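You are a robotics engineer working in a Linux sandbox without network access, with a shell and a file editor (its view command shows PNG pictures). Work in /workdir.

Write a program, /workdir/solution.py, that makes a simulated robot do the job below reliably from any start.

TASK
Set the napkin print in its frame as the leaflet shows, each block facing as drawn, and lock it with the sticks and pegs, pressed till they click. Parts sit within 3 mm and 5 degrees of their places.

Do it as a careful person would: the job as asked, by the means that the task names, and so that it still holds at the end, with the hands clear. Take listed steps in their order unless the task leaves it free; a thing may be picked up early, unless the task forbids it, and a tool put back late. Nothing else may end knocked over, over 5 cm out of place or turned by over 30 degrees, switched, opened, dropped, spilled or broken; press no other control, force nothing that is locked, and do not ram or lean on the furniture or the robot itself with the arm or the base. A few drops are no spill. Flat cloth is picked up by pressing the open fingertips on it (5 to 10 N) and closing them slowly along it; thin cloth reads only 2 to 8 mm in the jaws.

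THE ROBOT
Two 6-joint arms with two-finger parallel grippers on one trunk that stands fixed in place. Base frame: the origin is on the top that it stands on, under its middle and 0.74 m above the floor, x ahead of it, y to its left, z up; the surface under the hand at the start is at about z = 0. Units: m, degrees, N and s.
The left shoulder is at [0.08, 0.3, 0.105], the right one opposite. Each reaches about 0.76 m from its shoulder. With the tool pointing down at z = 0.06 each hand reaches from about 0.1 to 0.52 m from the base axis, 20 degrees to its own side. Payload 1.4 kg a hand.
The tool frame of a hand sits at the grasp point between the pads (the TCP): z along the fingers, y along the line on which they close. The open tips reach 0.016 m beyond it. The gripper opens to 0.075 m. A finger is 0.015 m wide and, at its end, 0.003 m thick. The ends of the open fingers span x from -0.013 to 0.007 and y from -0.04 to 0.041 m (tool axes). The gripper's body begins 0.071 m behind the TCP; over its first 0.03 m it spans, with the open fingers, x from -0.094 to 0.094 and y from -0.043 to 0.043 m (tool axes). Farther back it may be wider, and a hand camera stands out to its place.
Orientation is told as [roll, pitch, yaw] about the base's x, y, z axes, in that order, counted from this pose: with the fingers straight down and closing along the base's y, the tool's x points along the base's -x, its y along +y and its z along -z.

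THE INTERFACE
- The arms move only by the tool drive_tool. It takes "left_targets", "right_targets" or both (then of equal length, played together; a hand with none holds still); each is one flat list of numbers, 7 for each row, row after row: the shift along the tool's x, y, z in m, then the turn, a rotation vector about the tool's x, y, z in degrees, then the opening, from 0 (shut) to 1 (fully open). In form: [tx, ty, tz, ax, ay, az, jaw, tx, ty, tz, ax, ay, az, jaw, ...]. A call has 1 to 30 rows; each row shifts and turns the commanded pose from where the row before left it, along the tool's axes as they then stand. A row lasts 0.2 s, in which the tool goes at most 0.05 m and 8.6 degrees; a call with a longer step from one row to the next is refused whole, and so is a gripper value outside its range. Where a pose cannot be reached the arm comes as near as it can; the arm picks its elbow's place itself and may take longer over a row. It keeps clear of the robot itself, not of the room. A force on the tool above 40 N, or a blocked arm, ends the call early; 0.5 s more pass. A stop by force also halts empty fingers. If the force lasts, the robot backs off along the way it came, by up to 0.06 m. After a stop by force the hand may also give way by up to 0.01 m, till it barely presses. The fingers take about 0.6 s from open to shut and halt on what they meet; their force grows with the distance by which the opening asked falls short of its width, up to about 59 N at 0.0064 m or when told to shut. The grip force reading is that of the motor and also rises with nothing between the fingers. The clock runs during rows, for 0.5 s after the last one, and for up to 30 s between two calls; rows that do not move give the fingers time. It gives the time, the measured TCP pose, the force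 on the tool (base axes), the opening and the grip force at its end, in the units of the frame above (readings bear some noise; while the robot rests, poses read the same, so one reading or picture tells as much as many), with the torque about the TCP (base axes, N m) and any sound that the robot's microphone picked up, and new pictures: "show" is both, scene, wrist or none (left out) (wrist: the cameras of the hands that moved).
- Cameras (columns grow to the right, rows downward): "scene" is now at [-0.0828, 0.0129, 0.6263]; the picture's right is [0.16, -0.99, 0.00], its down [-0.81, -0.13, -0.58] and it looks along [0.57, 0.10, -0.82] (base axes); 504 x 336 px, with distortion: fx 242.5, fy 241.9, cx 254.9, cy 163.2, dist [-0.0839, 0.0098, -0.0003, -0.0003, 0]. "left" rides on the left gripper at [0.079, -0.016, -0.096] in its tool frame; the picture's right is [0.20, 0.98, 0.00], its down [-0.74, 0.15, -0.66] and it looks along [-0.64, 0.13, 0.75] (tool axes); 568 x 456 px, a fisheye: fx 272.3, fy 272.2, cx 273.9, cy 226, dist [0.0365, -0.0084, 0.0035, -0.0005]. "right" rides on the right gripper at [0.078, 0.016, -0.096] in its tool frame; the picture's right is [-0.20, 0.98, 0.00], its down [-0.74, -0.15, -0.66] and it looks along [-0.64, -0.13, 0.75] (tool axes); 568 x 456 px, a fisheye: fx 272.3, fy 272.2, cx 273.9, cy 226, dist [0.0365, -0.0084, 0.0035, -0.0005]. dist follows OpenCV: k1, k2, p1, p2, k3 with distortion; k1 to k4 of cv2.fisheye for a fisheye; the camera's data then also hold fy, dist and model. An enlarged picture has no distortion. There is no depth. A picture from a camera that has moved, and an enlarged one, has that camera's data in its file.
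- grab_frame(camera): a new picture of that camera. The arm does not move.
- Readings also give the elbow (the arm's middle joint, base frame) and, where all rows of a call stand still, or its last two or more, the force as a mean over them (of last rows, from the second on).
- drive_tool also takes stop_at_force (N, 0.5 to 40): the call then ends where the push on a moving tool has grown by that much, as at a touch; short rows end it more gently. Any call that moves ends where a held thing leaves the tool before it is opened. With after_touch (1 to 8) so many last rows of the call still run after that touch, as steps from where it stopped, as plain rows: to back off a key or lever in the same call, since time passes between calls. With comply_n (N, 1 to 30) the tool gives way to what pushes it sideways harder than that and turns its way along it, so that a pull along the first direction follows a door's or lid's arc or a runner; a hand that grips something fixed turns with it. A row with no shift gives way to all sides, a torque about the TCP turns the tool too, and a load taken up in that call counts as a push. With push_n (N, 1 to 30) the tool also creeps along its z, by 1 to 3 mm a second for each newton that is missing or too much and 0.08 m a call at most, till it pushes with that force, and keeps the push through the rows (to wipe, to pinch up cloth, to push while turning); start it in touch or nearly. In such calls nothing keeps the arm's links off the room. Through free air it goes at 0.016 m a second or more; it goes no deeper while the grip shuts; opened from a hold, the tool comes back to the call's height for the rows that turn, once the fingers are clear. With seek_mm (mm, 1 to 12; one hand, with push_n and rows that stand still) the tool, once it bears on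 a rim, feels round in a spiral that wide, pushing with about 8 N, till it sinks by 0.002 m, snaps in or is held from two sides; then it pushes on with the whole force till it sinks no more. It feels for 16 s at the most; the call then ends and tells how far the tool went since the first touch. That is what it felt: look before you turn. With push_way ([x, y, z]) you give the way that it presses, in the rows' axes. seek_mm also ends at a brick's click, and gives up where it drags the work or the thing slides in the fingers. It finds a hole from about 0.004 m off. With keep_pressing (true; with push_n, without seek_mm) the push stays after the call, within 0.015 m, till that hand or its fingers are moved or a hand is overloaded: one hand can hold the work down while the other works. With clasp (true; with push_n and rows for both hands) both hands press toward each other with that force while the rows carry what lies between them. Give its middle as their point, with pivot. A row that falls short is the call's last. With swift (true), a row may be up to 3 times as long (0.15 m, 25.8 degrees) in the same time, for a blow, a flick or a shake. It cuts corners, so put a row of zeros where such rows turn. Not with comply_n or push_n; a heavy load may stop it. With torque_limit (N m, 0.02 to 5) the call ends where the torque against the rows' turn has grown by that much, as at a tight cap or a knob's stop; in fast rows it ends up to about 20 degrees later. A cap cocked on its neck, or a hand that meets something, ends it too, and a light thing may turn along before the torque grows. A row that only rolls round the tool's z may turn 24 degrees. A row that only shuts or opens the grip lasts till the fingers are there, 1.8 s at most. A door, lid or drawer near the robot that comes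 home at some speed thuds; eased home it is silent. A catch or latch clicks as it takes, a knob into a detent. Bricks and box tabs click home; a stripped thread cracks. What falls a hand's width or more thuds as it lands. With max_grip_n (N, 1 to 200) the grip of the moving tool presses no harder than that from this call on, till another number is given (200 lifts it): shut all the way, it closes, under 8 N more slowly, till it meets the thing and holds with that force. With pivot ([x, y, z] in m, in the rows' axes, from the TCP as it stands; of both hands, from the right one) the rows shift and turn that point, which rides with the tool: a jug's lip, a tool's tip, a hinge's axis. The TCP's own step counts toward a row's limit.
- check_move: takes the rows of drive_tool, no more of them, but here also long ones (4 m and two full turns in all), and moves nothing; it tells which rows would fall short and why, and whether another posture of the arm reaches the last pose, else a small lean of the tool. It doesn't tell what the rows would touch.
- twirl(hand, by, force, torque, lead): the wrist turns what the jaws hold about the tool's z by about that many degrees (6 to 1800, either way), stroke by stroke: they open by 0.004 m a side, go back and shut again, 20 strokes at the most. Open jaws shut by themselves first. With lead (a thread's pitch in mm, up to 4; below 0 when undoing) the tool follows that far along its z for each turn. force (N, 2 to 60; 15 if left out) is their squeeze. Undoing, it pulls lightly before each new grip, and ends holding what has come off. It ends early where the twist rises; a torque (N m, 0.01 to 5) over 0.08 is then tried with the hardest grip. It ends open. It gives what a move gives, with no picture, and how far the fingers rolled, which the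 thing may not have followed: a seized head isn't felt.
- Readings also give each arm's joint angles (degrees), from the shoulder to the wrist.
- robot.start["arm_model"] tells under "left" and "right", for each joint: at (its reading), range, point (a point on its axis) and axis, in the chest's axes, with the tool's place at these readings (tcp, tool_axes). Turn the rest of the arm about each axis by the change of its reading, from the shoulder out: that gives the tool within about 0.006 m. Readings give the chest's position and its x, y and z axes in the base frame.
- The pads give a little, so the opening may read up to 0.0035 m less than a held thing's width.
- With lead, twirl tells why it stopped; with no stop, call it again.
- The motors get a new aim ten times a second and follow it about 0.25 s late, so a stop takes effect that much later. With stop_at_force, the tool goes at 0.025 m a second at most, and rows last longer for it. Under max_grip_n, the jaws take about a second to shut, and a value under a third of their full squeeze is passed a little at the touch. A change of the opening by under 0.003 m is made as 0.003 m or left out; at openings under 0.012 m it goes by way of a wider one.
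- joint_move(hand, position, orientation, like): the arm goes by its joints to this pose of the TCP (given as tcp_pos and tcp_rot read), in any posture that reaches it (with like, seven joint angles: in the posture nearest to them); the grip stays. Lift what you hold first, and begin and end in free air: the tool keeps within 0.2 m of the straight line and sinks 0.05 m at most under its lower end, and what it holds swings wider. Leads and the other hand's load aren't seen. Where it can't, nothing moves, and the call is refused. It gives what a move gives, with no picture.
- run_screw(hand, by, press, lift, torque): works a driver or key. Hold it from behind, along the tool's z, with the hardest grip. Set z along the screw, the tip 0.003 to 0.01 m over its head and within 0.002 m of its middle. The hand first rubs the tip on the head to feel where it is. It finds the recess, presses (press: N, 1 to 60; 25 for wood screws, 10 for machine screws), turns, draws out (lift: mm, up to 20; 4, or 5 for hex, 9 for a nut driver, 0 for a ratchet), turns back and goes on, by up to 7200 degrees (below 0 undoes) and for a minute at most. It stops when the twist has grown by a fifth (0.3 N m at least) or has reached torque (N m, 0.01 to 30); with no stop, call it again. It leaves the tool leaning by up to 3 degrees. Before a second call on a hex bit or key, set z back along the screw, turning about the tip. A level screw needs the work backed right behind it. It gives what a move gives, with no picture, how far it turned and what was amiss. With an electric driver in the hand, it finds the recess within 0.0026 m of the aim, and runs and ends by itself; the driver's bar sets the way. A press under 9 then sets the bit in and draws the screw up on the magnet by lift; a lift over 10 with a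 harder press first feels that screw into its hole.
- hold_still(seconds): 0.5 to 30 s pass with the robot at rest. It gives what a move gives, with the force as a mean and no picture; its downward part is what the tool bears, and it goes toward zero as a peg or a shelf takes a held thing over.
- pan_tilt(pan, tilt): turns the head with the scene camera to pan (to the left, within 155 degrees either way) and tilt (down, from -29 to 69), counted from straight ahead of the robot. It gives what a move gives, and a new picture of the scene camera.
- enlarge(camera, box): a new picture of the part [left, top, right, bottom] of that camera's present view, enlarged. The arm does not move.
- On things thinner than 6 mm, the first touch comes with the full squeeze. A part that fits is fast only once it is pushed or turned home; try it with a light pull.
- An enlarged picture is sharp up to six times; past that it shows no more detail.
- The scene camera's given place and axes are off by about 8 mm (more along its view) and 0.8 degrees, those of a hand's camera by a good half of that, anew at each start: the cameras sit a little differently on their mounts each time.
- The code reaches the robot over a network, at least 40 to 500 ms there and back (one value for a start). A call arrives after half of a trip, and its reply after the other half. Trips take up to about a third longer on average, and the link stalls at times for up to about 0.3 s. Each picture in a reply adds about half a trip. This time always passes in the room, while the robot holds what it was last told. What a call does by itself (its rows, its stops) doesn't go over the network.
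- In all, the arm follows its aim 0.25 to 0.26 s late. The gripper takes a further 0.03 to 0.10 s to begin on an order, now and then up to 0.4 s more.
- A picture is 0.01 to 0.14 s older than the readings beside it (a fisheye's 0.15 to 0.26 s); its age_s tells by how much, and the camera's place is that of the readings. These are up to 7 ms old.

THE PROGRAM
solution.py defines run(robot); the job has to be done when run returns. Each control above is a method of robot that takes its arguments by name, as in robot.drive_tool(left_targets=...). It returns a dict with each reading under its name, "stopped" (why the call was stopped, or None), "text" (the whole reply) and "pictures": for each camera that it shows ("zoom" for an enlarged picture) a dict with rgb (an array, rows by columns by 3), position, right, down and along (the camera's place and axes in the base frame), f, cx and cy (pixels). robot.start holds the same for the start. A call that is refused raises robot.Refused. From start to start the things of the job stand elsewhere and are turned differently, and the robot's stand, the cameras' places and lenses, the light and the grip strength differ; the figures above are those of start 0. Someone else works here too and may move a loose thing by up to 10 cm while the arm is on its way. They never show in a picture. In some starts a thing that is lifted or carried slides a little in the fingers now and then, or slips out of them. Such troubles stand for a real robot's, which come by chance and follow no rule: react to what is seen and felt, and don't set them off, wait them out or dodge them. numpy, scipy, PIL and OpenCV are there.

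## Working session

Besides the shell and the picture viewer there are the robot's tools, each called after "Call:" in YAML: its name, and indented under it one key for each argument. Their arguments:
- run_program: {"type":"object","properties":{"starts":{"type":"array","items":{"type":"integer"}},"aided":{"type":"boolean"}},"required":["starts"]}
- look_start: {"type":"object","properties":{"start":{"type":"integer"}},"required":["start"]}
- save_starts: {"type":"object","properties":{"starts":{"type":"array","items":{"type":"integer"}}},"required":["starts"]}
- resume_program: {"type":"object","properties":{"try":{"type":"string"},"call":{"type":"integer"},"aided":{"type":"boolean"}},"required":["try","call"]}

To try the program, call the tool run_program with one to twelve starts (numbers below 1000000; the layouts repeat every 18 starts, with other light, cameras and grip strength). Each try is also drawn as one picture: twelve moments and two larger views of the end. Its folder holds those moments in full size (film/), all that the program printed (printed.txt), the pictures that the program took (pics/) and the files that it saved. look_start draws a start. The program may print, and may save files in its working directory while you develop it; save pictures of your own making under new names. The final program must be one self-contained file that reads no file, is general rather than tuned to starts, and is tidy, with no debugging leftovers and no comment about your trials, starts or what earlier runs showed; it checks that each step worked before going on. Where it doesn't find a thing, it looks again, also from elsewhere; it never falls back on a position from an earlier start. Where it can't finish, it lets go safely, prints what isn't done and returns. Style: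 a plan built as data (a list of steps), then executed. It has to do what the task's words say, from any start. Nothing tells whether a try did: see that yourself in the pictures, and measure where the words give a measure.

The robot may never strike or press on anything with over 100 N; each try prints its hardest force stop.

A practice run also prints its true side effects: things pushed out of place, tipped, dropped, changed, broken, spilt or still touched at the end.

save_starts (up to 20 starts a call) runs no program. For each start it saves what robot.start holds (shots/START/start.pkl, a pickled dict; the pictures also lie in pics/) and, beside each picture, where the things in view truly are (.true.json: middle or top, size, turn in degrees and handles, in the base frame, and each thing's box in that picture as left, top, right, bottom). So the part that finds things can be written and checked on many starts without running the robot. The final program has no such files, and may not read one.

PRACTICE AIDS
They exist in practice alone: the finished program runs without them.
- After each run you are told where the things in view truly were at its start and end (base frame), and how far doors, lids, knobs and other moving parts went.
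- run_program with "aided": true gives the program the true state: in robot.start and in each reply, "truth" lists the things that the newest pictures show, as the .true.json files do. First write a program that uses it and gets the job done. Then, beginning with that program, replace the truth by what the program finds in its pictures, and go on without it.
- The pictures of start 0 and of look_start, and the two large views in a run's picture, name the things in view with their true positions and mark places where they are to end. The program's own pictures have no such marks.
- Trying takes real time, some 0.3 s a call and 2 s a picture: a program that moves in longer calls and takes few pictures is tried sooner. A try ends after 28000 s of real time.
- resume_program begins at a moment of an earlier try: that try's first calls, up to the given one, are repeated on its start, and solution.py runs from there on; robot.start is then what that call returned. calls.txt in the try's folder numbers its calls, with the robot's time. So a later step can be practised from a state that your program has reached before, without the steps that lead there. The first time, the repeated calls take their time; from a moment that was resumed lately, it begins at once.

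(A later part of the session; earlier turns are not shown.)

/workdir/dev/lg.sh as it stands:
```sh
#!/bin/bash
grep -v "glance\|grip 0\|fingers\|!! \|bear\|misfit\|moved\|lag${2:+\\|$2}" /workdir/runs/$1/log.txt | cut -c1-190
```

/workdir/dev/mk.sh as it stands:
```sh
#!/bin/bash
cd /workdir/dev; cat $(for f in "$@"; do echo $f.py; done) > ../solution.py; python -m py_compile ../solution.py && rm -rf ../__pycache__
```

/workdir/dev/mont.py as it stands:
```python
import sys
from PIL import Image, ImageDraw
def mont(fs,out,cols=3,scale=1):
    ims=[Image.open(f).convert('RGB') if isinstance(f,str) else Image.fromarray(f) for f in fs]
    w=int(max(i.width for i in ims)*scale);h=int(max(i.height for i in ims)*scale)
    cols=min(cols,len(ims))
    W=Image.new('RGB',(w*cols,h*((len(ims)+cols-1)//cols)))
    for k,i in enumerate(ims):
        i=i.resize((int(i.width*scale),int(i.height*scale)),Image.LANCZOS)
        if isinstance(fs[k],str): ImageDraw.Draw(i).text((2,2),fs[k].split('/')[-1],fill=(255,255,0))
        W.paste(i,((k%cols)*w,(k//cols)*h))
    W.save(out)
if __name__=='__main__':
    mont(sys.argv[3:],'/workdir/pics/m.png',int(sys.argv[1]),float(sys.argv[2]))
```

```bash
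cd /workdir; dev/lg.sh 040_start220 | head -50
```

```text
FETCH near right corner call 427 t 0.0 cpu 1
  pick corner left cost 5.2 at [145.5 387.7  11.6] lean 0 0 tip 11.6 to [-30.5 -46.5  21.5] final
    examine corner 0.86 [-0.1 -0.1  0.  -0.   0.  -1.4]  v001
    examine corner 0.84 [ 0.1 -0.1 -0.   0.  -0.   1.5]  v002
    examine corner 0.82 [-2.7  0.1  0.  -0.  -0.   0. ]  v005
PUSH near right corner (np.int64(0),) call 453
    chose left push the near right corner [246.2  46.4  23.9] z [ 20.8  -0.1 -97.8] y [97.8 -0.3 20.8] 0.1
    examine corner 0.85 [ 0.  -0.8 -0.  -0.  -0.   1.7]  v006
FETCH short stick call 467 t 891.8 cpu 4
  pick short stick right cost 3.2 at [ 309.9 -321.4   16.6] lean 10 0 tip 14.6 to [ 13.5 -72.5  18.9] final
    examine short stick 0.86 [-0.8 -0.5  0.5 -2.7  2.8 -0.2]  v007
    examine short stick 0.73 [ 0.4  0.2 -0.6  0.5 -1.6  0.3]  v008
    anchor right 487 [-5.5 -0.8  3.3  0.3  0.3  0.1] -> [-1.5  0.9  0.3  0.3  0.4 -0.1]
    examine short stick 0.85 [ 0.6 -0.  -0.  -0.   0.  -0.1]  v011
PUSH short stick (np.int64(1),) call 499
    chose right push the short stick [306.3   8.   30.4] z [  0.1  20.8 -97.8] y [ 0.3 97.8 20.8] 0.7
    examine short stick 0.92 [ 0.7  0.7  0.  -0.   0.  -0.1]  v012
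FETCH long stick call 510 t 975.3 cpu 6
  pick long stick left cost 3.3 at [444.3  28.5  17.9] lean 0 0 tip 15.9 to [-48.6  -0.   18.9] final
```

```bash
cd /workdir; sed -n '/FETCH right peg call 630/,/FETCH right peg call 672/p' runs/036_start218/log.txt | cut -c1-150; sed -n '/FETCH right peg call 815/,/sight/p' runs/036_start218/log.txt | cut -c1-150; sed -n '/FETCH long stick call 484/,/FETCH long stick call 548/p' runs/036_start218/log.txt | grep -v lag| cut -c1-150
```

```text
FETCH right peg call 630 t 1146.4 cpu 115
      lag [3.9 0.6]
  pick peg left cost 4.2 at [ 339.5 -168.9   17. ] lean 50 30 tip 17.2 to [ 13.  -75.8  26.4] final
      lag [2.1 0.6]
      glance l 639 0.0 [0. 0. 0. 0. 0. 0.]
    examine peg 0.83 [ -7.1 -11.4   0.7  -6.    2.4  -0.8]  v095
FETCH right peg call 639 t 1169.2 cpu 117
      lag [2.3 0.5]
  pick peg right cost 4.7 at [ 332.3 -180.3   17.7] lean 26 60 tip 15.1 to [ 13.  -75.8  26.4] final
      lag [1.8 0.3]
      glance r 647 0.74 [ 0.2  0.6 -0.4  0.2 -0.  -0.1]
    examine peg 0.82 [ 6.9 11.7 -0.8  6.  -2.4  0.8]  v096
FETCH right peg call 647 t 1190.6 cpu 120
      lag [1.6 0.1]
  pick peg left cost 4.2 at [ 339.2 -168.5   16.9] lean 50 30 tip 17.1 to [ 13.  -75.8  26.4] final
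      lag [3.9 0.5]
      glance l 655 0.0 [0. 0. 0. 0. 0. 0.]
    examine peg 0.86 [ -5.5 -10.9   0.   -0.    0.    1.2]  v097
FETCH right peg call 655 t 1212.1 cpu 122
      lag [3.5 0.5]
  pick peg right cost 4.3 at [ 333.7 -179.5   16.9] lean 20 60 tip 16.0 to [ 13.  -75.8  26.4] final
      lag [2.1 0.4]
      glance r 663 0.75 [ 0.3  0.6 -0.3  0.2 -0.1 -0. ]
    examine peg 0.86 [ 5.5 11.2  0.   0.  -0.  -1.4]  v098
FETCH right peg call 663 t 1233.2 cpu 125
      lag [1.8 0.1]
  pick peg left cost 4.1 at [ 339.2 -168.2   16.9] lean 50 30 tip 17.1 to [ 13.  -75.8  26.4] final
      lag [6.8 0.6]
    anchor left 670 [-2.  -1.2  6.4 -0.1 -0.4 -0.4] -> [-0.  -0.3  3.1 -0.1 -0.5 -0.2]
      glance l 672 0.0 [0. 0. 0. 0. 0. 0.]
    examine peg 0.86 [ -5.1 -10.8  -0.1  -0.    0.   -0.6]  v099
FETCH right peg call 672 t 1255.5 cpu 127
FETCH right peg call 815 t 1624.4 cpu 167
  pick peg right cost 4.4 at [ 339.2 -168.4   16.9] lean 20 60 tip 16.0 to [ 13.  -75.8  26.4] final
      lag [1.2 0.2]
      glance r 820 0.77 [ 0.9 -1.3  0.1 -0.  -0.  -0.2]
    examine peg 0.87 [ 0.   0.2 -0.   0.  -0.  -0.6]  v118
      glance r 822 0.76 [-0.3  0.8 -0.7 -0.1  0.   0.2]
    examine peg 0.8 [ 0.  -0.   0.  -0.   0.  -0.5]  v119
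      lag [3.4 0.9]
      glance r 828 0.56 [ 1.3 -0.9 -0.5  0.   0.  -0.3]
    grip 0.75 [ 0.2 -0.2  0.6  0.   3.  -0.1] w 19.5 v120
    sight 0.69 0.86 [-0.3 -0.3 -0.1  2.2 -0.9 -0. ] v121
FETCH long stick call 484 t 865.1 cpu 86
    anchor right 487 [-2.1  2.  -6.9  1.  -0.4 -0.2] -> [-0.2  0.6 -2.6  0.3 -0.3  0.1]
  pick long stick left cost 9.5 at [490.   47.4   4.9] lean 0 70 tip 2.9 to [  5.  344.   10.2] stage
      glance l 494 0.82 [ 1.2  1.   1.  -0.  -0.2 -0. ]
    examine long stick 0.71 [ 0.4 -0.  10.3 -6.6  1.1  1. ]  v074
FETCH long stick call 494 t 885.8 cpu 90
  pick long stick left cost 9.4 at [490.3  47.3  15.3] lean 7 70 tip 4.9 to [  5.  344.   10.2] stage
      glance l 499 0.77 [ 1.2 -0.7  1.3 -0.2 -0.2  0.2]
    examine long stick 0.76 [ -0.2   0.5 -10.3   1.7  10.3 178.8]  v075
FETCH long stick call 499 t 891.9 cpu 94
  pick long stick left cost 9.5 at [490.1  47.9   5. ] lean 0 70 tip 3.0 to [  5.  344.   10.2] stage
      glance l 504 0.82 [ 0.5  0.6  0.9 -0.  -0.1 -0. ]
    examine long stick 0.67 [ 0.1 -0.9  0.   0.   0.   0.8]  v076
      glance l 508 0.7 [ 1.1  0.3  0.8 -0.1 -0.2  0.1]
    examine long stick 0.81 [   1.5    2.6   -0.    -0.     0.  -179.4]  v077
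FETCH long stick call 508 t 908.1 cpu 101
  pick long stick left cost 9.5 at [491.8  49.6   5. ] lean 0 70 tip 3.0 to [  5.  344.   10.2] stage
      glance l 513 0.85 [ 1.3  0.4  0.6 -0.1 -0.2  0. ]
    examine long stick 0.78 [-0.4 -1.5 10.  -6.3  0.8 -0.4]  v078
FETCH long stick call 513 t 914.4 cpu 105
  pick long stick left cost 9.4 at [491.4  48.2  15. ] lean 6 70 tip 5.1 to [  5.  344.   10.2] stage
      glance l 518 0.78 [ 0.6 -0.9  1.1 -0.1 -0.2  0.1]
    examine long stick 0.74 [ 0.7 -0.3  1.8 -1.5 -0.5  0.2]  v079
      glance l 524 0.8 [ 1.5  1.1  1.  -0.  -0.3  0.1]
    examine long stick 0.77 [0.2 0.5 0.6 0.5 0.9 0.1]  v080
      glance l 533 0.65 [-1.2  0.2 -0.6  0.2  0.2  0.1]
    grip 0.97 [-4.4  1.5 14.3 -0.5 -6.9  0.7] w 16.9 v081
      glance l 543 0.0 [0. 0. 0. 0. 0. 0.]
    examine long stick 0.99 [ 1.9  0.4 -0.1 -0.1 -0.1  0.4]  v082
FETCH long stick call 543 t 972.0 cpu 109
  pick long stick left cost 3.2 at [294.5 394.8  17.9] lean 0 0 tip 15.9 to [-48.7   0.   18.9] final
      glance l 548 0.98 [ 0.   0.  -0.2  0.   0.   0. ]
    examine long stick 0.75 [-8.  -2.4 -0.1  0.   0.2 -0.1]  v083
FETCH long stick call 548 t 978.2 cpu 110
```

```bash
cd /workdir; python dev/mont.py 3 0.55 runs/036_start218/v095.jpg runs/036_start218/v074.jpg runs/036_start218/v075.jpg runs/036_start218/v080.jpg runs/036_start218/v081.jpg runs/036_start218/v082.jpg
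```

```text
(no output)
```

View /workdir/pics/m.png

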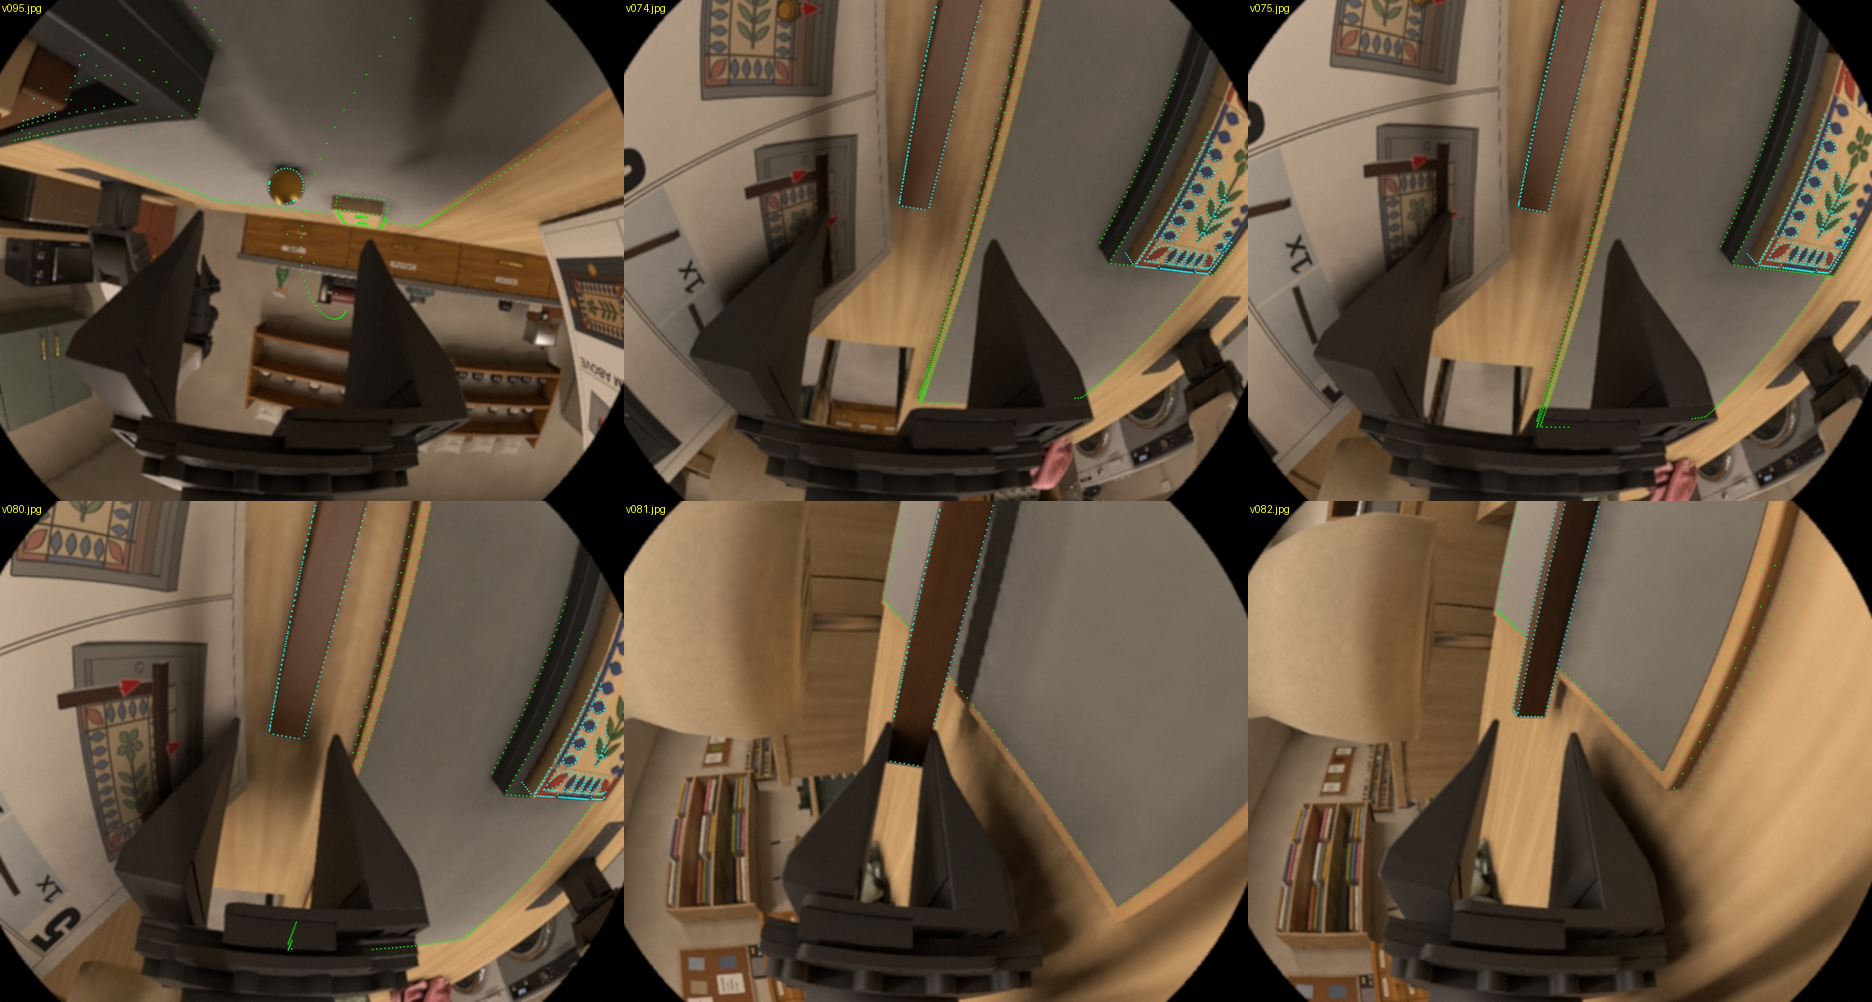

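```bash
cd /workdir; cat dev/k_find.py; for f in runs/*/log.txt; do grep -H -B14 "STOP.*left the tool" $f | grep "pick \|STOP" | cut -c1-150; done; grep -c "" runs/02[3-9]*/log.txt runs/03*/log.txt | awk -F: '$2>300' | wc -l
```

```text
def mosaic(tiles):
    """Joins enlarged pictures taken from one camera pose into a single view."""
    views = [View(tile) for tile in tiles]
    focal = np.mean([view.focal for view in views])
    corners = np.vstack([(np.array([(0, 0), view.size]) - view.centre) * focal / view.focal for view in views])
    centre, size = -corners.min(0), np.ptp(corners, axis=0).astype(int)
    total, weights = np.zeros((*size[::-1], 3), np.float32), np.full(size[::-1], 1e-6, np.float32)
    for view in views:
        scale = focal / view.focal
        warp = np.column_stack([np.diag(scale), centre - scale * view.centre])
        weight = np.outer(*[np.minimum(np.arange(count), np.arange(count)[::-1]).clip(0, 12) for count in view.size[::-1]])
        weight = cv2.warpAffine(weight.astype(np.float32), warp, size)
        total += cv2.warpAffine(view.rgb, warp, size, flags=cv2.INTER_CUBIC, borderMode=cv2.BORDER_REPLICATE) * weight[..., None]
        weights += weight
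    joined = View({**tiles[0], "rgb": (total / weights[..., None]).astype(np.uint8), "f": focal, "fy": focal,
                   "cx": centre[0] + 0.5, "cy": centre[1] + 0.5})
    joined.valid = cv2.erode((weights > 1).astype(np.uint8), np.ones((7, 7)))
    return joined


class Search:
    """Looks all over a picture for shapes that lie on the tops."""

    WAYS = 16

    def __init__(self, glance):
        self.view, self.camera = glance.view, glance.camera
        self.window = 24 if self.view.lens == "fisheye" else 48
        self.gradients = self.slopes(self.view.log)
        self.any_edge = np.maximum(*(self.responses(self.gradients, unit(contrast)) for contrast in (BRIGHTER, (1, 0, -1))))
        self.any_edge = np.maximum(self.any_edge, np.roll(self.any_edge, self.WAYS // 2, 0))
        self.floor = self.at_height(np.stack(np.indices(self.view.valid.shape)[::-1], -1), 0)

    def at_height(self, pixels, height):
        """The points at a height that show at given pixels."""
        rays = self.view.rays(pixels) @ self.camera[:3, :3].T
        return self.camera[:3, 3] + rays * ((height - self.camera[2, 3]) / np.minimum(rays[..., 2:], -0.05))

    def slopes(self, image):
        smooth = cv2.GaussianBlur(image, (0, 0), 1.1)
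        return [cv2.Sobel(smooth, cv2.CV_32F, *way) / 8 * self.view.valid[..., None] for way in ((1, 0), (0, 1))]

    def responses(self, gradients, contrast):
        """How much like an edge with this contrast each pixel is, for each way across it."""
        right, down = (np.pad(gradient @ np.float32(contrast), self.window) for gradient in gradients)
        ways = [(math.cos(a), math.sin(a)) for a in np.arange(self.WAYS) * 2 * math.pi / self.WAYS]
        return np.array([np.clip((c * right + s * down - 0.5 * np.abs(c * down - s * right) - 0.004) * 5000, 0, 255).astype(np.uint8)
                         for c, s in ways])

    def windows(self, where):
        """The top left corners of squares that together cover the marked pixels."""
        left, size = where.copy(), self.window
        while left.any():
            row, column = np.unravel_index(left.argmax(), left.shape)
            start = max(column - size + 1, 0)
            column = start + left[row:row + size, start:column + 1].any(0).argmax()
            left[row:row + size, column:column + size] = False
            yield row, column

    def score_map(self, shape, T, layers):
        """How well a shape at T, in the camera's axes, lies on edges when it is slid over a window."""
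        rows = facing_edges(shape, T)
        total, rows = rows[:, WEIGHT].sum(), rows[::1 + len(rows) // 120]
        at, _, normal = project_edges(self.view, rows, T)
        way = np.rint(np.arctan2(normal[:, 1], normal[:, 0]) / 2 / math.pi * self.WAYS).astype(int) % self.WAYS
        x, y = np.clip(np.rint(at).astype(int) + self.window // 2, 0, self.view.size + self.window).T
        shares = np.float32(rows[:, WEIGHT] / rows[:, WEIGHT].sum() / 255)
        return (np.tensordot(shares, layers[rows[:, CONTRASTS].any(1).astype(int), way, y, x], 1) - 0.2) * math.sqrt(total)

    def peaks(self, shape, groups, where, count):
        """Likely poses of a shape: those of each group that fit best when slid over the pixels in `where`."""
        if not where.any():
            return []
        contrasts, size, back = shape.edges(500 * X)[:, CONTRASTS], self.window, inv(self.camera)
        gradients = self.slopes(shape.image(self.view, np.linalg.norm(self.floor[where].mean(0) - self.camera[:3, 3])))
        contrasts = np.unique(contrasts[np.abs(contrasts).sum(1).argmax()].reshape(2, 3), axis=0)
        layers = np.array([self.any_edge, np.max([self.responses(gradients, contrast) for contrast in contrasts], 0)])
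        layers, found = np.lib.stride_tricks.sliding_window_view(layers, (size, size), (2, 3)), []
        for (row, column), poses in itertools.product(self.windows(where), groups):
            place, inside = self.at_height((column + size // 2, row + size // 2), poses[0][2, 3]), where[row:row + size, column:column + size]
            maps = np.array([self.score_map(shape, back @ pose(place, T), layers) for T in poses])[:, :len(inside), :inside.shape[1]]
            scores = maps.max(0) * inside
            for y, x in np.argwhere((scores == cv2.dilate(scores, np.ones((15, 15)))) & (scores > 0)):
                T = poses[maps[:, y, x].argmax()]
                found.append((scores[y, x], pose(self.at_height((column + x, row + y), T[2, 3]), T)))
        kept = []
        for _, T in sorted(found, key=lambda peak: -peak[0]):
            if len(kept) < count and sum(np.linalg.norm(T[:2, 3] - other[:2, 3]) < 15 for other in kept) < 4:
                kept.append(T)
        return kept

    def colours(self, board):
        """Which pixels have which colour, judged against the felt."""
        felt = np.all(np.abs(carry(inv(board), self.floor)[..., :2]) < BOARD_HALF, -1) & (self.view.valid > 0)
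        red, green, blue = np.moveaxis(self.view.log - np.median(self.view.log[felt], 0), -1, 0)
        warm, yellow = red - green, green - blue
        return {"red": warm > 0.46, "blue": yellow < -0.2, "green": (warm < -0.12) & (yellow > 0.15),
                "gold": ~grown(~grown(yellow > 0.58, 3), 3),
                "brown": (np.abs(warm - 0.33) < 0.12) & (green < -0.15) & (np.abs(yellow - 0.3) < 0.17),
                "wood": (np.abs(warm - 0.18) < 0.12) & (np.abs(yellow - 0.33) < 0.2) & (green > -0.7)}

    def cornered(self):
        """The pixels around which edges run in more than one way."""
        xx, xy, yy = (cv2.GaussianBlur((a * b).sum(-1), (0, 0), 6) for a, b in itertools.combinations_with_replacement(self.gradients, 2))
        return xx + yy - np.hypot(xx - yy, 2 * xy) > 2e-4

    def covered_by(self, solids):
        mask = np.zeros_like(self.view.valid)
        for solid in solids:
            cv2.fillConvexPoly(mask, cv2.convexHull(np.int32(self.view.pixels(carry(inv(self.camera), solid.corners)))), 1)
        return mask > 0


def find_board(view):
    """The board's pose in a scene camera's axes, or None."""
    search, back = Search(Glance(view, view.pose)), inv(view.pose)
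    where = np.all(np.abs(search.floor[..., :2] - (290, 0)) < (110, 220), -1)
    both, prior = Group([(BOARD, inv(FRAME_ON_BOARD)), (FRAME, np.eye(4))]), spread((50, 50, 15), (1, 1, 3), back[:3, :3])
    best = Sighting(None, 0.5)
    groups = [[pose((BOARD_TOP + off) * Z, turn(yaw * Z)) for yaw in range(-14, 15, 2)] for off in (-28, -14, 0, 14, 28)]
    for T in search.peaks(FRAME, groups, where, 3):
        start = fit(view, FRAME, back @ T, prior, (), (6, 3)).pose
        best = max(best, *(fit(view, both, start, prior, (), (reach, 5, 3)) for reach in (5, 8, 12)), key=lambda found: found.match)
    return None if best.pose is None else best.pose @ inv(FRAME_ON_BOARD)


def board_on_table(camera, seen):
    """The pose of the board as a camera has seen it, with the camera's own errors taken out: it lies level on the table."""
    board = camera @ seen
    board = turned(board, swing(board[:3, 2], Z), camera[:3, 3])
    return shifted(board, -board[2, 3] / camera[2, 2] * camera[:3, 2])


def find_leaflet(world, search):
    """The room that the leaflet takes up behind the board."""
    where = np.all(np.abs(carry(inv(world.board), search.floor)[..., :2] - (210, -30)) < (70, 110), -1)
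    poses = [pose(axes=turn(yaw * Z)) for yaw in np.arange(-20, 20, 0.8)]
    return LEAFLET.solids[0].moved((search.peaks(LEAFLET, [poses], where, 1) or [world.board @ pose(170 * X)])[0])


@functools.cache
def lying_poses(kind):
    """The ways in which a part may lie about at the felt's height, in groups that differ only in their heading."""
    shape = SHAPES[kind]
    yaws = turn(np.outer(np.arange(0, 360, min(10, 200 / shape.half[0])), Z))
    if kind == "peg":
        return [[pose(17 * Z, R) for R in yaws @ turn(lean * Y)] for lean in (64, 80, 100)] + [[pose(32 * Z, R) for R in (np.eye(3), DOWN)]]
    if "stick" in kind:
        sloping = [[pose(15 * Z, R) for R in yaws @ turn(800 / shape.half[0] / 1.7 * Y) @ face_up(face)] for face in (Z, Y)]
        return sloping + [[pose((BOARD_TOP + shape.half @ face) * Z, R) for R in yaws[:len(yaws) // 2 + 1] @ face_up(face)] for face in (Z, Y)]
    faces = [face for face in (Z, Y, -Y, X, -X, -Z) if abs(shape.half @ face) < 30]
    groups = [[pose((BOARD_TOP + abs(shape.half @ face)) * Z, R) for R in yaws @ face_up(face)] for face in faces]
    return groups + [[turned(T, 27 * axis) for T in groups[0]] for axis in (X, -X, Y, -Y) if kind == "corner"]


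def find_parts(world, glance, search):
    """Adds to the world those of its missing parts that a picture shows: first by their colours, then by bare wood."""
    colours, view = search.colours(world.board), glance.view
    free = world.within_bounds(search.floor) & (view.valid > 0) & ~search.covered_by(world.part_solids())

    def painted(part, bare):
        points, colour = (part.shape.skin * 0.7, "wood") if bare else (part.shape.paint, part.shape.colour)
        return view.sample(view.pixels(carry(inv(glance.camera) @ part.pose, points)), np.float32(colours[colour] & free)).mean()

    for bare in (False, True):
        candidates = []
        for kind, count in world.missing().items():
            shape, groups = SHAPES[kind], lying_poses(kind)
            if not bare:
                where = grown(~grown(~colours[shape.colour], 1) & free, 16 if isinstance(shape, Block) else 3)
            elif isinstance(shape, Block):
                groups = [poses for poses in groups if poses[0][2, 2] < -0.9 or shape.half[1] > 20 and poses[0][2, 1] > 0.9]
                where = colours["wood"] & search.cornered() & ~search.covered_by(world.tops[2:3])
            else:
                continue
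            for T in search.peaks(shape, groups, where & free, 6 + 6 * count):
                part = Part(kind, T)
                found = world.size_up(glance, part, T)
                part.pose = found.pose
                if found.match > SEEN:
                    candidates.append((found.evidence, part))
        for _, part in sorted(candidates, key=lambda candidate: -candidate[0]):
            if part.kind in world.missing() and painted(part, bare) > 0.42:
                world.parts.append(part)
                world.orient(glance, part)
                free &= ~grown(search.covered_by(part.solids()), 2)
runs/013_start146/log.txt:      STOP 362 stopped in row 4 (left hand): the held thing left the tool; the commanded pose is now the measured one
runs/025_start182/log.txt-  pick long border left cost 2.4 at [313.4 285.8  20.6] lean 0 0 tip 20.6 to [49.5 13.5 21.5] final
runs/025_start182/log.txt:      STOP 86 stopped in row 5 (left hand): the held thing left the tool; the commanded pose is now the measured one
runs/036_start220/log.txt-  pick long border left cost 3.2 at [253.2 -72.8  20.5] lean 0 0 tip 16.0 to [-30.5  13.5  21.5] final
runs/036_start220/log.txt:      STOP 326 stopped in row 11 (left hand): the held thing left the tool; the commanded pose is now the measured one
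8
```

```bash
cd /workdir; ls dev runs | head -100; wc -l dev/k_*.py; cat dev/r.sh dev/b.sh dev/lg.sh
```

```text
dev:
b.sh
base0.py
cam0.py
draw.py
e1.py
e2.py
e3.py
e4.py
e5.py
e6.py
e7.py
ed.py
hand0.py
k_edges.py
k_find.py
k_geom.py
k_hand.py
k_job.py
k_kin.py
k_plan.py
k_run.py
k_shapes.py
k_steps.py
k_view.py
k_world.py
lg.sh
load.py
mk.sh
mont.py
plot.py
r.sh
rp.py
sv.py
x0.py
x1.py
x2.py
x3.py
x4.py
x5.py
x6.py
x7.py

runs:
002_start0
003_start1
003_start20
003_start3
003_start41
004_start0
005_start0
006_start0
007_start13
007_start27
007_start50
008_start0
009_start0
009_start13
010_start0
011_start110
011_start111
012_start127
012_start128
012_start129
012_start130
012_start132
012_start133
012_start134
012_start136
012_start138
012_start141
012_start143
013_start144
013_start146
014_start146
015_start0
016_start144
017_start144
018_start144
019_start144
020_start144
021_start144
022_start144
023_start144
024_start144
025_start181
025_start182
025_start183
025_start185
026_start183
027_start183
028_start183
029_start200
029_start206
029_start208
029_start213
030_start206
030_start213
031_start206
032_start206
   224 dev/k_edges.py
   188 dev/k_find.py
    97 dev/k_geom.py
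   316 dev/k_hand.py
   544 dev/k_job.py
    72 dev/k_kin.py
   180 dev/k_plan.py
    15 dev/k_run.py
   197 dev/k_shapes.py
    37 dev/k_steps.py
    58 dev/k_view.py
   239 dev/k_world.py
  2167 total
#!/bin/bash
# usage: r.sh [NNN_startK CALL [LIMIT]]  -> spy build that resumes there
cd /workdir/dev
if [ -n "$1" ]; then P=$(printf "/workdir/runs/%s/s%04d.pkl" $1 $2); ls $P >/dev/null; sed -i "s#^_run=run;RESUME=.*#_run=run;RESUME='$P'#" x1.py; else sed -i "s#^_run=run;RESUME=.*#_run=run;RESUME=None#" x1.py; fi
sed -i "s#^LIMIT=.*#LIMIT=${3:-9999}#" x1.py
./b.sh x1 $X
#!/bin/bash
/workdir/dev/mk.sh k_geom k_kin k_view k_edges k_shapes k_hand k_world k_find k_plan k_steps k_job k_run "$@"
#!/bin/bash
grep -v "glance\|grip 0\|fingers\|!! \|bear\|misfit\|moved\|lag${2:+\\|$2}" /workdir/runs/$1/log.txt | cut -c1-190
```

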